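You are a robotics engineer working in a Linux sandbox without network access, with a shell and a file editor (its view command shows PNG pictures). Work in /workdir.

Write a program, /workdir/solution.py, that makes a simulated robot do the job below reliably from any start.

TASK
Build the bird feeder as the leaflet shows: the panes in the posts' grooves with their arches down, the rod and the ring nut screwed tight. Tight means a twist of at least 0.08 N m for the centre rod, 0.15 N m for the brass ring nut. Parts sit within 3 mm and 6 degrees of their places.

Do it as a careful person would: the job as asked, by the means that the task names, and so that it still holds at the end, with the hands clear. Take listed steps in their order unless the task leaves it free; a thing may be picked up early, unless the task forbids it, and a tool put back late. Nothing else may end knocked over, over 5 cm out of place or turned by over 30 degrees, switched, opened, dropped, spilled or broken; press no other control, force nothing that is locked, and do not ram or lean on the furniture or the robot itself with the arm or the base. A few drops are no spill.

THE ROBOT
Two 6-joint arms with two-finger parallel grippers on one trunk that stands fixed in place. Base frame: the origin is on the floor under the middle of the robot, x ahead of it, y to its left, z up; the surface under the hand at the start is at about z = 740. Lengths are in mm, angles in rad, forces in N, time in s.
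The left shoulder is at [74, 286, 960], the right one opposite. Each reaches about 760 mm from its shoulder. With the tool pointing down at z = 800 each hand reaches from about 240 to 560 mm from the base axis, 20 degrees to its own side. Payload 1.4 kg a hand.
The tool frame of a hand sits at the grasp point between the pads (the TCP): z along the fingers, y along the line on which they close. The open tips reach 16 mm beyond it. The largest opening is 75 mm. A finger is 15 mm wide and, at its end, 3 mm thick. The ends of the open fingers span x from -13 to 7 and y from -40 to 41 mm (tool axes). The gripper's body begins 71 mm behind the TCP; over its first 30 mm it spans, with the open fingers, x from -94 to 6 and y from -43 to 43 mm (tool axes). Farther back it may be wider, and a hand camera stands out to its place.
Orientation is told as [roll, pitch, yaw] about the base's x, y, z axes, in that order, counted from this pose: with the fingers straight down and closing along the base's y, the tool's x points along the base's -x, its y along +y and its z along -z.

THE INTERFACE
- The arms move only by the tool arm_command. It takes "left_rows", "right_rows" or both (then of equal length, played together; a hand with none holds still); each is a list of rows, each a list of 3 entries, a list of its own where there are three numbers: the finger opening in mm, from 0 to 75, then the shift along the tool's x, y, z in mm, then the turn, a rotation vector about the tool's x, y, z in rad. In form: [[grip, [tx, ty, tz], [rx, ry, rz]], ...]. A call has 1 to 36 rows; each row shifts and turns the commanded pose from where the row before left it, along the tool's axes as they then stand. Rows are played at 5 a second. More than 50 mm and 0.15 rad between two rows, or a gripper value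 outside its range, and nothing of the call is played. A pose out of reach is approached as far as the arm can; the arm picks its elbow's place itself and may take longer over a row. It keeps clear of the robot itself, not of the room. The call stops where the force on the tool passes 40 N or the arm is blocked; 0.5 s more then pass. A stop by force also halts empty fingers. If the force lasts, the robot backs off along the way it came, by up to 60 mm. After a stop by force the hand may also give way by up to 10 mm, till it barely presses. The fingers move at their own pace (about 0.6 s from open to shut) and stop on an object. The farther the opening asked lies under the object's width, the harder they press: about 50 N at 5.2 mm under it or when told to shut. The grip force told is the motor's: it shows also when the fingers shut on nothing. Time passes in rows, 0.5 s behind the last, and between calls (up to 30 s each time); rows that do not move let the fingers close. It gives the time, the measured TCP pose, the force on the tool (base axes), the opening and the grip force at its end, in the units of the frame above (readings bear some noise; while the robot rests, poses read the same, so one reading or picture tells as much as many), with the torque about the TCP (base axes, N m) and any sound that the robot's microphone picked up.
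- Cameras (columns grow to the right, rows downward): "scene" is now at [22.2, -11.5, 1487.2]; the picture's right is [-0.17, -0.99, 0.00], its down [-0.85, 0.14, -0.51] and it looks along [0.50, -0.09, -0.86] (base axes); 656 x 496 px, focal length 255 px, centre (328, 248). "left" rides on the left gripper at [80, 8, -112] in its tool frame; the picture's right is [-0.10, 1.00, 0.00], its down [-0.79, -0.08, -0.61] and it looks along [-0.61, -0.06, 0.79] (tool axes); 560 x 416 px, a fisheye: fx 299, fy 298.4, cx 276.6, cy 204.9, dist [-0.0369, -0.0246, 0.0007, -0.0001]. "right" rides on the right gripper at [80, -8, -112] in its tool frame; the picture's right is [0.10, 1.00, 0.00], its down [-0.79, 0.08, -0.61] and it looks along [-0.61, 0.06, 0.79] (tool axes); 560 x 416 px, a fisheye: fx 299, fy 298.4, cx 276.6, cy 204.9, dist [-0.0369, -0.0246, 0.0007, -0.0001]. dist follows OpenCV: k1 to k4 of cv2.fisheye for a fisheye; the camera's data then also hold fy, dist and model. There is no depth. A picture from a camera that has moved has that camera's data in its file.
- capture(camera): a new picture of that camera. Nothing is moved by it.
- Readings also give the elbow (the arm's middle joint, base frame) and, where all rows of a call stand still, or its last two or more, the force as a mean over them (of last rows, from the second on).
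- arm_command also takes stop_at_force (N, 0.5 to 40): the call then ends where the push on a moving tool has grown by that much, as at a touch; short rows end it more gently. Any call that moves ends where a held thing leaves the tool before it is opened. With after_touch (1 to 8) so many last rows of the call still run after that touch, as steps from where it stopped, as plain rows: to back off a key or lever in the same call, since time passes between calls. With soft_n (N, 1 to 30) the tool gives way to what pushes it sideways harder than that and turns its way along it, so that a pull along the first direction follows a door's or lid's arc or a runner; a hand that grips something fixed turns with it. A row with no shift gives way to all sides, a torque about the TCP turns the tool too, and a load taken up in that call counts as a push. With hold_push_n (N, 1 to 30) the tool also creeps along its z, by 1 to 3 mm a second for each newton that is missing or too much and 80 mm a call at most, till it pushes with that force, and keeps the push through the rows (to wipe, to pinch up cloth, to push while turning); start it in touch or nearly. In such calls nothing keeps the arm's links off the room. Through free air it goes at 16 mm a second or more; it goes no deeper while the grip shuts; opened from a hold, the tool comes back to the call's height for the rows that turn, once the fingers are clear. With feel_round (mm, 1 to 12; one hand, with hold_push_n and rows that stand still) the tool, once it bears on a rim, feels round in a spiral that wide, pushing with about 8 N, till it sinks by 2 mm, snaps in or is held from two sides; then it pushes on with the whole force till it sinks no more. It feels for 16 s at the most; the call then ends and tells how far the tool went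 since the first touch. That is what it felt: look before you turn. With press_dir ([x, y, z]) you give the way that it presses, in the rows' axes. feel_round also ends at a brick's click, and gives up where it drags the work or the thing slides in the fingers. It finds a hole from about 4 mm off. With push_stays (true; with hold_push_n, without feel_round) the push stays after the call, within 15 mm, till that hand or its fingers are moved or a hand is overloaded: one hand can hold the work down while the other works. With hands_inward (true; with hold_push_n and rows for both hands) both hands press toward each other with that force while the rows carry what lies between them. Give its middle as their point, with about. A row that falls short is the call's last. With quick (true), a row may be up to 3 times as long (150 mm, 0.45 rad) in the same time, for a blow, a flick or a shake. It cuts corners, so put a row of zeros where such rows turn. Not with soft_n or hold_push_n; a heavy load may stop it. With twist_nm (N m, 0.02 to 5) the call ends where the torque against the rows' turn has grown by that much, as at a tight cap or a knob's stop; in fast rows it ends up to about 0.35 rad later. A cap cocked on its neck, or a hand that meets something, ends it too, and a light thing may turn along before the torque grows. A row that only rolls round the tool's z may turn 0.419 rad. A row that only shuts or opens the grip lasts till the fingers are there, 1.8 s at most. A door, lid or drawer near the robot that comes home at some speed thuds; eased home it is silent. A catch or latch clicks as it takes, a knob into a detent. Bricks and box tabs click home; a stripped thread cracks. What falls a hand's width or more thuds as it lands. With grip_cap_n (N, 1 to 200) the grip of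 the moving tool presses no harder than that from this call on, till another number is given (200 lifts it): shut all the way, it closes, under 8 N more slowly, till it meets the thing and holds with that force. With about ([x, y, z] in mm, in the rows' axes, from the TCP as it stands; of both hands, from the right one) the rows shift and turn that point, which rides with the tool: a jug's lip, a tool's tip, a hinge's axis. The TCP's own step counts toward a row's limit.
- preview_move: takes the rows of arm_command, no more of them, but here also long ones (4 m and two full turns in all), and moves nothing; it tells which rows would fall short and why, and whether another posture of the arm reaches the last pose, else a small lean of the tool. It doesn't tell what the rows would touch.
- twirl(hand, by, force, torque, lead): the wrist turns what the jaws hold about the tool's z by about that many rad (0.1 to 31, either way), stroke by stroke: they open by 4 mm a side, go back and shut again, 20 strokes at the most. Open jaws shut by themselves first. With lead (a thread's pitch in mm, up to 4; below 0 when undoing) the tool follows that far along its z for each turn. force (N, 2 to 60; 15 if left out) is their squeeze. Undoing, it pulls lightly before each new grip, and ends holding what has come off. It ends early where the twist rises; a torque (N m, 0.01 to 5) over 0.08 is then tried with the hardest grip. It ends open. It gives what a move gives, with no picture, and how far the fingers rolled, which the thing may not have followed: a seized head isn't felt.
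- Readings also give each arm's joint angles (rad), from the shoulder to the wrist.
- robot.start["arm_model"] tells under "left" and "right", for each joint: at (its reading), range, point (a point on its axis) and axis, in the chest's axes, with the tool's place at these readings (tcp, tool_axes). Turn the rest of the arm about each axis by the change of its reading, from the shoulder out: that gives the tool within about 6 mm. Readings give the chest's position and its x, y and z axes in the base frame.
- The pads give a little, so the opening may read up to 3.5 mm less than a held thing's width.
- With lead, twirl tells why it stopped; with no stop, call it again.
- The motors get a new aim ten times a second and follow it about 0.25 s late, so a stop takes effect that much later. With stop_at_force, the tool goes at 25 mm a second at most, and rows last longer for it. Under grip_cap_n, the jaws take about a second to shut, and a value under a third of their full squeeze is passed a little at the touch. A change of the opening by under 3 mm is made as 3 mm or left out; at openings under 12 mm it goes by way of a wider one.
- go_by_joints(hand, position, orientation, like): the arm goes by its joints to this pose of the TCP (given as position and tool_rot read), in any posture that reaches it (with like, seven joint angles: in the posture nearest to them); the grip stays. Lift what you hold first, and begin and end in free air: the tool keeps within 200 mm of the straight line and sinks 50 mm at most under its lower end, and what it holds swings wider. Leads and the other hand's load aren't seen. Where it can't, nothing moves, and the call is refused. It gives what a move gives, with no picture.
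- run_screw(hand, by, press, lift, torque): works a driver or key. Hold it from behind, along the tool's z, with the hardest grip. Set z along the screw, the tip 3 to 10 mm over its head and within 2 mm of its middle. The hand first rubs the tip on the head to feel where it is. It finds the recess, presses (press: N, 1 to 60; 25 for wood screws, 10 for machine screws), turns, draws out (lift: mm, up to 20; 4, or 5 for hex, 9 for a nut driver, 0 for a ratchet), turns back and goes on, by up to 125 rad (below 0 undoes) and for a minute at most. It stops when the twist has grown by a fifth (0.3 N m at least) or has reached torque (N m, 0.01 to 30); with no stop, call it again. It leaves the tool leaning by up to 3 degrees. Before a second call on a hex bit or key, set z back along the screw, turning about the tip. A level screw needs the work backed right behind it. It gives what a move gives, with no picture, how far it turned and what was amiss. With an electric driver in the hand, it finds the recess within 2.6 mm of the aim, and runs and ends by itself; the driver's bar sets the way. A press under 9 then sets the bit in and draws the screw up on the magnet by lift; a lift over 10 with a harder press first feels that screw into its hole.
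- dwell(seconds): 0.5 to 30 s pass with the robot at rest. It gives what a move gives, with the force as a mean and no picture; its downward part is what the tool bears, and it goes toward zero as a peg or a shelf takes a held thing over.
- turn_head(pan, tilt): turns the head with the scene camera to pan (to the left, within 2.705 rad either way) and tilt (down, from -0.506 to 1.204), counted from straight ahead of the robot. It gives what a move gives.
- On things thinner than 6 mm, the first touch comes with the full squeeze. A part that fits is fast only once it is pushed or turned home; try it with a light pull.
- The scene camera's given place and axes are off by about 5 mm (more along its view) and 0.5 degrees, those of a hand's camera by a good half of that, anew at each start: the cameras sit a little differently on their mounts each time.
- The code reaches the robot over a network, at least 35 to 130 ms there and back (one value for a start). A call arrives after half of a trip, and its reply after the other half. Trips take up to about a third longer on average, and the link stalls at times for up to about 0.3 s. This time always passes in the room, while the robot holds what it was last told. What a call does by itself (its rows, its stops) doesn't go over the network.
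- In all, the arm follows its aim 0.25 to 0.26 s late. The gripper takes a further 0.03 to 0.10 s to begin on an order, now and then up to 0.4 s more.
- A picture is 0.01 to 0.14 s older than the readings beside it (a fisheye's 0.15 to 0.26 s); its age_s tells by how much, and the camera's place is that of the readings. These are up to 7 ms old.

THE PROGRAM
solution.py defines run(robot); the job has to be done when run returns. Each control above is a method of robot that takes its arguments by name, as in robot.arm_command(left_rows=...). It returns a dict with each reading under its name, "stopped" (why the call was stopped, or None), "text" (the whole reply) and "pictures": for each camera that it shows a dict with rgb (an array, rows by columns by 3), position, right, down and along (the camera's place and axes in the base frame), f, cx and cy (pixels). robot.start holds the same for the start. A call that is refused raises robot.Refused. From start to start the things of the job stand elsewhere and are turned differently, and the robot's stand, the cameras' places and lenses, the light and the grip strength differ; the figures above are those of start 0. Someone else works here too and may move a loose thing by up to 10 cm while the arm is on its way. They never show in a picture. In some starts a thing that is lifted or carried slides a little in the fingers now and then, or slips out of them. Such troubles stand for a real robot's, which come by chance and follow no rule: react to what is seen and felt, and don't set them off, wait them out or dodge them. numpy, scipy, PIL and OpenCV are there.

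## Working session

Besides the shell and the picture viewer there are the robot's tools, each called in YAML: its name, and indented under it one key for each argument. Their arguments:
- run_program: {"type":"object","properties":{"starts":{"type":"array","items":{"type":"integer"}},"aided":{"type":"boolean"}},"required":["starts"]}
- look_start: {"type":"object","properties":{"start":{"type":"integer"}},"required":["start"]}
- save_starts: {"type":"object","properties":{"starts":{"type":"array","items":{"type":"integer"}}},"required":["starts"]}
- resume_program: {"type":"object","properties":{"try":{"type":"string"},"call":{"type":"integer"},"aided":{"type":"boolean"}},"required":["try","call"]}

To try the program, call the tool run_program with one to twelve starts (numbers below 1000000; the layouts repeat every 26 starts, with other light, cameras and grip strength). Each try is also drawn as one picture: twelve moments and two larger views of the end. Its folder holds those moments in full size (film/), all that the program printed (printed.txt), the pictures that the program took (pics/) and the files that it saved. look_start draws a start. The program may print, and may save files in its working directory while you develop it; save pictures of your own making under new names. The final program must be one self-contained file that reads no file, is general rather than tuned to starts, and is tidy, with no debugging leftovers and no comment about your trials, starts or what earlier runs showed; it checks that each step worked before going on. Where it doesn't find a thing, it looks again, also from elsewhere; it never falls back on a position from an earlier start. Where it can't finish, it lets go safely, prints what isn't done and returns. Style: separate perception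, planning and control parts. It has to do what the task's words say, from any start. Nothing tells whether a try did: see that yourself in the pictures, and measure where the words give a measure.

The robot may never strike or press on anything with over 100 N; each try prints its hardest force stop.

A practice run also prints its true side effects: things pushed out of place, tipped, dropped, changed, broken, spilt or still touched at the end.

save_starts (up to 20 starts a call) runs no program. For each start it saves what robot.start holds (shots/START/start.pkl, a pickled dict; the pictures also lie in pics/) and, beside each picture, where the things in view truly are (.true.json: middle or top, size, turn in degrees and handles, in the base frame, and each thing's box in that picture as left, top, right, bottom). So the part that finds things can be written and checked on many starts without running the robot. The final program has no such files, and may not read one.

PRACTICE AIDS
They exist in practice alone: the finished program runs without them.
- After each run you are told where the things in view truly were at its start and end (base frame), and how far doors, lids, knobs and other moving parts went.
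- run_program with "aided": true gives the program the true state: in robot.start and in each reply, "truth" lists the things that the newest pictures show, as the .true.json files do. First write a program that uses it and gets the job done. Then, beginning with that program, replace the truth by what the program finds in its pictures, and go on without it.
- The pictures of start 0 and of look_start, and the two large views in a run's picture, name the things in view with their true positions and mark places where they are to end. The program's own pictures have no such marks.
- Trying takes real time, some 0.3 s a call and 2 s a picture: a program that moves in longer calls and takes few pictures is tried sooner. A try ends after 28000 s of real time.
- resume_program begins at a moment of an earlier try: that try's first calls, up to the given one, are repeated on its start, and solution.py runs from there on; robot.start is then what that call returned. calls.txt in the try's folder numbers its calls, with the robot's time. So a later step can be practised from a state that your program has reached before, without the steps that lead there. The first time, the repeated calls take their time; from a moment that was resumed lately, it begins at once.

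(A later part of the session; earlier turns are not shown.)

```bash
cd /workdir; cat tmp/dev.py tmp/x7.py tmp/rec.py tmp/ed.py; cat src/h_lost.py
```

```text
# ---- development tail: logging, overlays, checkpoints
import traceback,json,sys
LOG=open('dev.txt','w'); DEPTH=[0]; REC=[None]
def log(*a):
    r=REC[0]; print(f'{r.n:4d} {r.t:6.1f}',' '*DEPTH[0],*a,file=LOG,flush=True)
def short(x):
    if isinstance(x,(Arm,Thing,Kind)): return x.name
    if isinstance(x,Hold): return f'{x.arm.name}{x.grasp[:3,3].round()}z{x.grasp[:3,2].round(2)}'
    if isinstance(x,np.ndarray): return str(x[:3,3].round(1)) if x.shape==(4,4) else str(x.round(2)) if x.size<=6 else f'<{len(x)}>'
    if isinstance(x,(float,np.floating)): return f'{x:.2f}'
    if isinstance(x,(tuple,list)): return '('+','.join(map(short,x))+')'
    if isinstance(x,(int,str,bool,np.bool_,type(None))): return str(x)
    return '.'
def traced(cls,name,after=None):
    f=getattr(cls,name)
    def g(self,*a,**k):
        log(name,*map(short,a)); DEPTH[0]+=1
        try: r=f(self,*a,**k)
        except Trouble as e:
            if not getattr(e,'told',0): log('TROUBLE',e); e.told=1
            raise
        except Exception as e:
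            if not getattr(e,'told',0): log('BUG',traceback.format_exc()); print('BUG',repr(e)); e.told=1
            raise
        finally: DEPTH[0]-=1
        if after: after(self,r,*a)
        return r
    g.__name__=name; setattr(cls,name,g)
os.makedirs('dv',exist_ok=True)
def flush_view():
    if not CUR: return
    im,n=CUR.pop(); cv2.imwrite(f'dv/{n:04d}.jpg',im,[cv2.IMWRITE_JPEG_QUALITY,88])
CUR=[]
_look=Driver.look
def look(self,name):
    flush_view(); v=_look(self,name); im=cv2.resize(v.rgb.astype(np.uint8)[:,:,::-1],None,fx=1.5,fy=1.5,interpolation=cv2.INTER_CUBIC); CUR.append((im,REC[0].n)); return v
Driver.look=look
_try=World.try_fit
def try_fit(self,view,thing,extra=0.,start=None):
    r=_try(self,view,thing,extra,start)
    if REC[0].n and not QUIET:
        old=thing.t; d=r.result[3]; thing.t=old@step(d); tr=Trace(view,thing,self.blinds()); tr.search(2)
        if r.count>(40 if thing.kind.shape.colour=='wood' else 0):
            log(f' fit{"+" if np.ndim(extra) else ""} {thing.name} {"S" if view.node is self.head_camera else "L" if view.node is self.left.camera else "R"} n{r.count} sh{r.share:.2f}/{r.fair:.2f} su{r.surprise:.0f} d{d[:3].round(1)}{(d[3:]*1000).round()}')
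        if CUR:
            for u,o in zip(tr.pixels,(np.abs(tr.misfit())<1)&(tr.strength>0)): cv2.circle(CUR[0][0],tuple(np.rint(((u+.5)*1.5-.5)*16).astype(int)),12,((0,255,0) if r.share>.45 else (0,255,255)) if o else (0,0,255),-1,cv2.LINE_AA,4)
        thing.t=old
    return r
World.try_fit=try_fit
QUIET=[]; _rival=World.rival
def rival(self,view,thing,poses):
    QUIET.append(1)
    try: r=_rival(self,view,thing,poses)
    finally: QUIET.pop()
    if r[0]>5: log(' rival',thing.name,round(r[0]),offset(thing.t,r[1]).round(2))
    return r
World.rival=rival
def globs():
    g={}
    for k,v in globals().items():
        if isinstance(v,Kind): g[id(v)]=(k,); g[id(v.shape)]=(k,'shape')
    for k,v in SEATS.items():
        for i,s in enumerate(v): g[id(s)]=(g[id(k)][0],i)
    return g
def save(job,tag):
    g=globs(); g[id(job.driver.robot)]=('robot',)
    class P(pickle.Pickler):
        def persistent_id(s,o):
            if isinstance(o,type) and o.__module__==Job.__module__: return ('cls',o.__name__)
            return g.get(id(o))
    r=job.driver.reply; job.driver.reply=None
    with open(f'cp{REC[0].n:04d}.pkl','wb') as f: P(f).dump(job)
    job.driver.reply=r; log('CHECKPOINT',tag)
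_insist=Job.insist
def insist(self,action,*a):
    n=sum(t.seat is not None for t in self.world.things); k=self.due()[:1] if action.__name__=='advance' else a
    _insist(self,action,*a); save(self,k[0].name if k else 'step')
Job.insist=insist
def upgrade(job):
    W=job.world; W.__dict__.setdefault('refuted',[]); W.plate.shape=plate_shape()
    for a in W.arms: a.__dict__.setdefault('pinch',a.gap)
    for t in W.things: t.__dict__.setdefault("astray",False); t.__dict__.setdefault("started",False)
    W.__dict__.setdefault('knocks',[]); job.__dict__.setdefault('misfits',0); job.__dict__.setdefault('put_off',collections.Counter())
    if W.sides is not None: W.zones[0].shape=zone_shape((300,W.sides[0]-VERGE,TABLE),(1200,-1500,950))
    job.hands.__dict__.setdefault('misses',collections.Counter())
    return job
def restore(path,robot):
    class U(pickle.Unpickler):
        def persistent_load(s,k):
            if k[0]=='robot': return robot
            if k[0]=='cls': return globals()[k[1]]
            o=globals()[k[0]]
            return o if len(k)==1 else o.shape if k[1]=='shape' else SEATS[o][k[1]]
    return U(open(path,'rb')).load()
def st(arm,d): return f'{arm.name} tcp{arm.tool.world()[:3,3].round(1)} gap{arm.gap:.1f}'
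def err(s): h=s.height(); e=s.error(h); return f'h {h:.1f} err{e[:2].round(2)}{(e[3:]*1000).round()} bias{s.bias[:3].round(1)}'
for n in 'search find track_down inspect close_on take hand_over draw put_down drag let_go'.split(): traced(Hands,n)
for n in 'approach align probe stir descend run_in_grooves sound leave'.split(): traced(Fitter,n,lambda s,r,*a: log(' ->',short(r),err(s)))
for n in 'start tighten'.split(): traced(Screwer,n)
_stroke=Screwer.stroke
def stroke(self,hold,postures):
    r=_stroke(self,hold,postures); log('stroke',len(postures),'twist',round(r,3),'base yaw',round(yaw_of(self.world.base.t),3),'z',round(self.thing.t[2,3]-self.seat[2,3],1)); return r
Screwer.stroke=stroke
for n in 'begin place_base bring install review advance'.split(): traced(Job,n)
_glide=Driver.glide
def glide(self,arm,goal,*a,**k):
    _glide(self,arm,goal,*a,**k); t=arm.tool.world(); log(' glide off',(t[:3,3]-goal[:3,3]).round(1),(rotvec(t[:3,:3]@goal[:3,:3].T)*1000).round())
Driver.glide=glide
_grip=Driver.grip
def grip(self,arm,*a,**k):
    M=self.reply and self.reply[arm.name+'_moment']; w=arm.tool.world(); _grip(self,arm,*a,**k); log(' grip',short(a),st(arm,self),'F',self.reply[arm.name+'_grip_force'],'M',M and M[2],self.reply[arm.name+'_moment'][2],'spring',round(-rotvec(arm.tool.world()[:3,:3]@w[:3,:3].T)[2]*10,2))
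Driver.grip=grip
_likely=likely_poses
def likely_poses(world,shots,thing,rng):
    tr=_likely(world,shots,thing,rng); m,sh,t=tr[0]; r=REC[0]
    lead=m-max([o for o,_,e in tr if np.greater(thing.kind.apart(t,e),(6,.3)).any()],default=0)
    log(' LIKELY',thing.name,len(shots),'shots share %.2f merit %.0f lead %.0f'%(sh,m,lead),carry(t,thing.shape.middle).round(),t[2,:3].round(2))
    ims=[]
    for s in shots:
        im=s.view.rgb[...,::-1].astype(np.uint8); im=cv2.resize(im,None,fx=1.4,fy=1.4,interpolation=cv2.INTER_CUBIC)
        d=Node(t,None,thing.shape); x=Trace(s.view,d,s.blinds+[d]); x.search(2)
        for u,o in zip(x.pixels,x.hits()): cv2.circle(im,tuple(np.rint(((u+.5)*1.4-.5)*16).astype(int)),12,(0,255,0) if o else (0,0,255),-1,cv2.LINE_AA,4)
        c=(np.clip(np.rint(s.view.project(carry(t,thing.shape.middle))-130).astype(int),0,s.view.size-260)*1.4).astype(int)
        ims.append(im[c[1]:c[1]+363,c[0]:c[0]+363][::-1,::-1])
    ims+=[ims[0]*0]*(-len(ims)%4); cv2.imwrite(f'dv/lost{r.n:04d}.jpg',np.vstack([np.hstack(ims[i:i+4]) for i in range(0,len(ims),4)]))
    return tr
def start_job(robot):
    REC[0]=robot=Recorder(robot)
    if robot.start.get('time',0)>0 or 'arm_model' not in robot.start:
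        path,n=open('/workdir/tmp/resume.txt').read().split(); robot.n=int(n)
        return upgrade(restore(f'/workdir/runs/{path}/cp{int(n):04d}.pkl',robot)),True
    return Job(robot),False
def run(robot):
    job,resumed=start_job(robot)
    try: script(job,resumed)
    except Exception:
        s=traceback.format_exc(); log(s); print(s.strip().splitlines()[-1],job.undone()[:1])
        try: save(job,'failed')
        except Exception: pass
    try: _insist(job,job.clear_hands)
    except Exception: s=traceback.format_exc(); log(s); print('clear:',s.strip().splitlines()[-1])
    flush_view(); r=REC[0]; print('calls',r.n,'sim',round(r.t),'wait',round(r.wait),'cpu',round(time.process_time()))
def print(*a,**k):
    import builtins
    if 'file' in k: return builtins.print(*a,**k)
    s=' '.join(map(str,a)); log('SAY',s); builtins.print(s[:90])
def script(job,resumed):
    if not resumed: return job.build()
    while job.due(): job.insist(job.advance)
# ---- development recorder
import pickle,time,os,zlib
np.set_printoptions(precision=2,suppress=True,linewidth=200)
class Recorder:
    def __init__(s,robot):
        s.r=robot; s.start=robot.start; s.Refused=robot.Refused; s.f=open('log.pkl','wb'); s.n=0; s.tag=''; s.t=0; s.wait=0
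        s.put(('start',{},robot.start,''))
    def put(s,x):
        r=dict(x[2]); r['pictures']={k:{**p,'rgb':cv2.imencode('.png',p['rgb'])[1]} for k,p in r.get('pictures',{}).items()}
        pickle.dump((x[0],x[1],r,x[3]),s.f); s.f.flush()
    def __getattr__(s,name):
        def call(**kw):
            t=time.time(); r=getattr(s.r,name)(**kw); s.wait+=time.time()-t; s.n+=1; s.t=r.get('time',s.t); s.put((name,kw,r,s.tag)); return r
        return call
def _p(p): return '/workdir/'+p if '.' in p else '/workdir/src/'+p+'.py'
def sub(p,old,new,cnt=1):
    p=_p(p); s=open(p).read(); assert old in s,(p,old[:60]); open(p,'w').write(s.replace(old,new,cnt))
def cut(p,a,b,new):
    p=_p(p); s=open(p).read(); i=s.index(a); j=s.index(b,i) if b else len(s); open(p,'w').write(s[:i]+new+s[j:])


# ======================================================================================================================
# Perception: finding a thing in any pose, from several views
# ======================================================================================================================

class Shot(Patches):
    """A view kept as it was taken, with the spots of a thing's colour that nothing known accounts for.

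    Shiny things take on other colours; their spots are those that look like neither the tables nor wood.
    """

    CELL, FAR, UNSEEN = 2, 10.0, 0.3
    ON_WOOD = {**COLOURS, "red": (-43, -5, 0.33, 9, -9, 9), "copper": (-53, -10, 0.55, 9, -9, 9),
               "brass": (-105, -66, 0.5, 9, -9, 9)}
    BACKGROUND = {"table": (-236, -195, 0.13, 0.39, -9, 9), "wood": (-82, -25, 0.17, 9, -9, 9),
                  "shade": (-270, 90, 0, 0.39, -9, -1.2)}
    UNLIKE = {"red": ("wood", "glass", "green"), "copper": ("wood", "glass", "green"), "brass": ("wood", "glass", "green"),
              "yellow": ("wood", "glass", "green"), "wood": ("glass", "green")}

    def __init__(self, world, view, thing):
        pixels = np.stack(np.meshgrid(*(np.arange(0, n, self.CELL) for n in view.size)), -1)
        super().__init__(world, view, view.on_level(pixels, TABLE))
        colour, x, y = thing.shape.colour, self.points[..., 0], self.points[..., 1]
        others = [(other, min(world.unsure(other, view.node), 6)) for other in world.things if other is not thing]
        alike = [pair for pair in others if pair[0].shape.colour not in self.UNLIKE.get(colour, ["wood"])]
        self.hide([(zone, 0) for zone in world.zones] + alike)
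        self.seen &= (y > world.sides[0] - VERGE) & (y < world.sides[1] - 8) & (x > 0) & (x < 850)
        if colour in ("steel", "blue"):
            grey = np.clip(100 * self.light + 128, 0, 255).astype(np.uint8)
            verge = (y < world.sides[0] + 15) & (cv2.absdiff(grey, cv2.medianBlur(grey, 35)) < 15)
            mask = self.seen & ~np.any([verge] + [self.mask(name, self.BACKGROUND) for name in self.BACKGROUND], 0)
            mask = cv2.morphologyEx(mask.view(np.uint8), cv2.MORPH_OPEN, disc(1))
        else:
            mask = self.mask(colour, self.ON_WOOD)
        self.hide([pair for pair in others if pair not in alike and pair[0].shape.colour != "wood"])
        self.spots = pixels[mask > 0].astype(float)
        self.misses = self.CELL * np.minimum(cv2.distanceTransform(1 - mask, cv2.DIST_L2, 3), self.FAR / self.CELL)
        self.misses[~self.seen] *= self.UNSEEN
        self.view = copy.copy(view)
        self.view.node = Node(view.node.world())
        self.blinds = [Node(node.world(), None, node.shape) for node in world.blinds() if node is not thing]

    def miss(self, pixels):
        """How far some places in the picture are from the spots; what is out of sight counts for less."""
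        column, row = np.moveaxis(np.clip(pixels + 1, 0, self.view.size - 1).astype(int) // self.CELL, -1, 0)
        return self.misses[row, column]


class Silhouettes:
    """Finds the poses of a kind of thing whose silhouettes best cover the spots of several shots, and nothing else."""

    def __init__(self, shots, kind, rng):
        self.shots, self.kind, self.rng, self.samples, clouds = shots, kind, rng, [], []
        self.beads, self.spacing = spread_out(kind.shape.beads[:, :3], 80)
        for shot in shots:
            spots = rng.permutation(shot.spots)[:400]
            points = shot.view.on_level(spots[:, None], TABLE + np.arange(2, TIP + 50, 4)[:, None])
            costs = sum(other.miss(other.view.project(points)) for other in shots) + rng.uniform(0, 1, points.shape[:2])
            weights = np.exp(-costs.min(1) / 4) * len(shot.spots) / max(len(spots), 1)
            clouds.append(np.c_[points[np.arange(len(spots)), costs.argmin(1)], weights])
            self.samples.append((spots[self.draw(weights, 50)] if len(spots) else np.zeros((1, 2)), weights.sum()))
        self.cloud = np.vstack(clouds)

    def draw(self, weights, count):
        return self.rng.choice(len(weights), count, p=weights / weights.sum())

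    def costs(self, poses):
        points = self.beads @ poses[:, :3, :3].transpose(0, 2, 1) + poses[:, None, :3, 3]
        costs, most = np.maximum(TABLE - points[..., 2].min(1) - 1, 0), max(amount for _, amount in self.samples)
        for shot, (spots, amount) in zip(self.shots, self.samples):
            pixels, spots = shot.view.project(points).astype(np.float32), spots.astype(np.float32)
            squares = ((pixels ** 2).sum(2, keepdims=True) - 2 * pixels @ spots.T).min(1) + (spots ** 2).sum(1)
            slack = 0.7 * self.spacing * shot.view.focal[0] / np.linalg.norm(points.mean(1) - shot.eye, axis=1)
            bare = np.clip(np.sqrt(np.abs(squares)) - slack[:, None], 0, Shot.FAR).mean(1)
            costs += shot.miss(pixels).mean(1) + bare * amount / (amount + 0.2 * most + 1e-9)
        return costs

    def guesses(self, count):
        """Poses round the clusters of the cloud: a half turned anyhow, the others upright or at rest."""
        shape, points, weights = self.kind.shape, self.cloud[:, :3], self.cloud[:, 3]
        middles = points[self.draw(weights, count)]
        for share in (1.0, 0.5):
            near = (cdist(middles, points) < 1.2 * shape.radius) * weights + 1e-12
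            middles += (near @ points / near.sum(1, keepdims=True) - middles) * (self.rng.random((count, 1)) < share)
        poses = self.rng.choice(spins(72), count) @ self.rng.choice(self.kind.stances, count)
        poses[::2, :3, :3] = Rotation.from_quat(self.rng.normal(size=(len(poses[::2]), 4))).as_matrix()
        poses[:, :3, 3] = middles - poses[:, :3, :3] @ self.beads.mean(0)
        return poses

    def best(self):
        """The best poses that differ, by trying ever smaller changes on ever fewer."""
        if not len(self.cloud):
            return []
        middle, poses = self.beads.mean(0), self.guesses(3000)
        levers = np.sqrt((cross((self.beads - middle)[:, None], np.eye(3)) ** 2).sum(2).mean(0))
        costs = self.costs(poses)
        for count, size in zip(np.geomspace(80, 8, 24).astype(int), np.geomspace(6, 0.6, 24)):
            poses = poses[self.distinct(poses, costs, count, 4 + size)]
            changes = self.rng.normal(0, size, (len(poses), 1000 // count, 6))
            changes *= self.rng.random(changes.shape) < 0.6
            changes[:, 0] = 0
            trials = moved_by(turned_by(poses[:, None], changes[..., 3:] / levers, middle), changes[..., :3])
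            costs = self.costs(trials.reshape(-1, 4, 4)).reshape(trials.shape[:2])
            poses, costs = trials[np.arange(len(poses)), costs.argmin(1)], costs.min(1)
        return [poses[i] for i in self.distinct(poses, costs, 4, 3) if costs[i] < costs.min() + 4]

    def distinct(self, poses, costs, count, apart):
        """The cheapest of some poses, without those that fill the same space as a cheaper one."""
        chosen, filled = [], []
        for i in np.argsort(costs):
            points = carry(poses[i], self.beads)
            if all(cdist(points[:12], other).min(1).max() > apart + 0.5 * self.spacing for other in filled):
                chosen.append(i)
                filled.append(points)
            if len(chosen) == count:
                break
        return chosen


def spread_out(points, count):
    """So many of some points that lie far apart, the farthest first, and how far apart the last ones are."""
    chosen, gaps = [], np.linalg.norm(points - points.mean(0), axis=1)
    while len(chosen) < count and gaps.max() > 0:
        chosen.append(points[gaps.argmax()])
        spacing, gaps = gaps.max(), np.minimum(gaps if len(chosen) > 1 else np.inf, cdist(points, chosen[-1:])[:, 0])
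    return np.array(chosen), spacing


def fit_in_shots(shots, shape, t):
    """Fits a shape to the edges in several shots: how much they speak for it, the share of its edges seen, the pose."""
    double = Node(t, None, shape)
    weight = np.diag(vec(3, 3, 3, *[min(5 / shape.radius, 0.2)] * 2, 0.15) ** -2.0)
    for reach in (9, 6, 4, 3, 2):
        traces = [Trace(shot.view, double, shot.blinds + [double]) for shot in shots]
        for trace in traces:
            trace.search(reach)
        adjust(traces, Belief(double, np.linalg.inv(weight)), max(reach, 1.3), 3)
    hits, count = sum(trace.hits().sum() for trace in traces), sum(len(trace.points) for trace in traces)
    return hits - count / 2 + 50 * sum(trace.fair_share() for trace in traces), hits / (count + 20), double.t


def likely_poses(world, shots, thing, rng):
    """The poses that suit several shots best and in which a thing rests on something: [(merit, share seen, pose)].

    The frame and the washer are the same either way up.
    """
    kind, room = thing.kind, still_room(world, [thing])
    places = [holder.world() @ t for t, holder in niches(world, thing, 300)]

    def trial(start):
        reverse = kind in (FRAME, WASHER) and start[2, 2] < 0
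        merit, share, t = fit_in_shots(shots, kind.shape, start @ kind.twins[1] if reverse else start)
        housed = any(np.less(kind.apart(place, t), (12, 0.3)).all() for place in places)
        gap = 0 if housed else room.gaps_over_table(kind.shape, t[None])[0]
        return merit - 5 * outlines.costs(t[None])[0] - 8 * max(abs(gap + 2) - 4, 0) + 3 * t[2, 2], share, t

    outlines = Silhouettes(shots, kind, rng)
    trials = [trial(start) for t in outlines.best() for start in (t, kind.settled(t))]
    trials += [trial(t) for t in [thing.world()] + places]
    best = max(trials, key=first)
    if best[1] > 0.25:
        trials += [trial(best[2] @ twin) for twin in kind.twins]
    return sorted(trials, key=first, reverse=True)


def take_to_lie(world, thing, t):
    """Takes a thing to be at a pose that was found for it: in a niche, at rest on the table, or lying anyhow."""
    kind, room, level = thing.kind, still_room(world, [thing]), thing.kind.settled(t)
    thing.t, thing.parent, thing.astray = t, None, False
    for place, holder in niches(world, thing, 10):
        if np.less(kind.apart(holder.world() @ place, t), (3, 0.1)).all():
            return put(world, thing, place, holder, 0)
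    level = shift(0, 0, TABLE) @ kind.resting(level)
    if np.less(kind.apart(level, t), (4, 0.1)).all():
        world.lay(thing, level, 1.5, 0.02)
    else:
        world.estimate.doubt(thing, (1.5, 1.5, 1.5, 0.02, 0.02, 0.03), True, pose(kind.shape.middle))
    rises = np.arange(0, 45, 4)
    thing.depth = rises[np.argmax(np.minimum(room.gaps(kind.shape, moved_by(thing.t, np.outer(rises, Z))), 3))]


def recover(world, shots, thing, rng):
    """Takes a thing to be where several shots show it, if they do; gives the lead of that pose over others, or None."""
    trials = likely_poses(world, shots, thing, rng)
    if trials[0][1] < 0.38 or trials[0][0] < -30:
        return None
    merit, _, t = trials[0]
    take_to_lie(world, thing, t)
    return merit - max([other for other, _, each in trials if np.greater(thing.kind.apart(t, each), (6, 0.3)).any()],
                       default=0)
```

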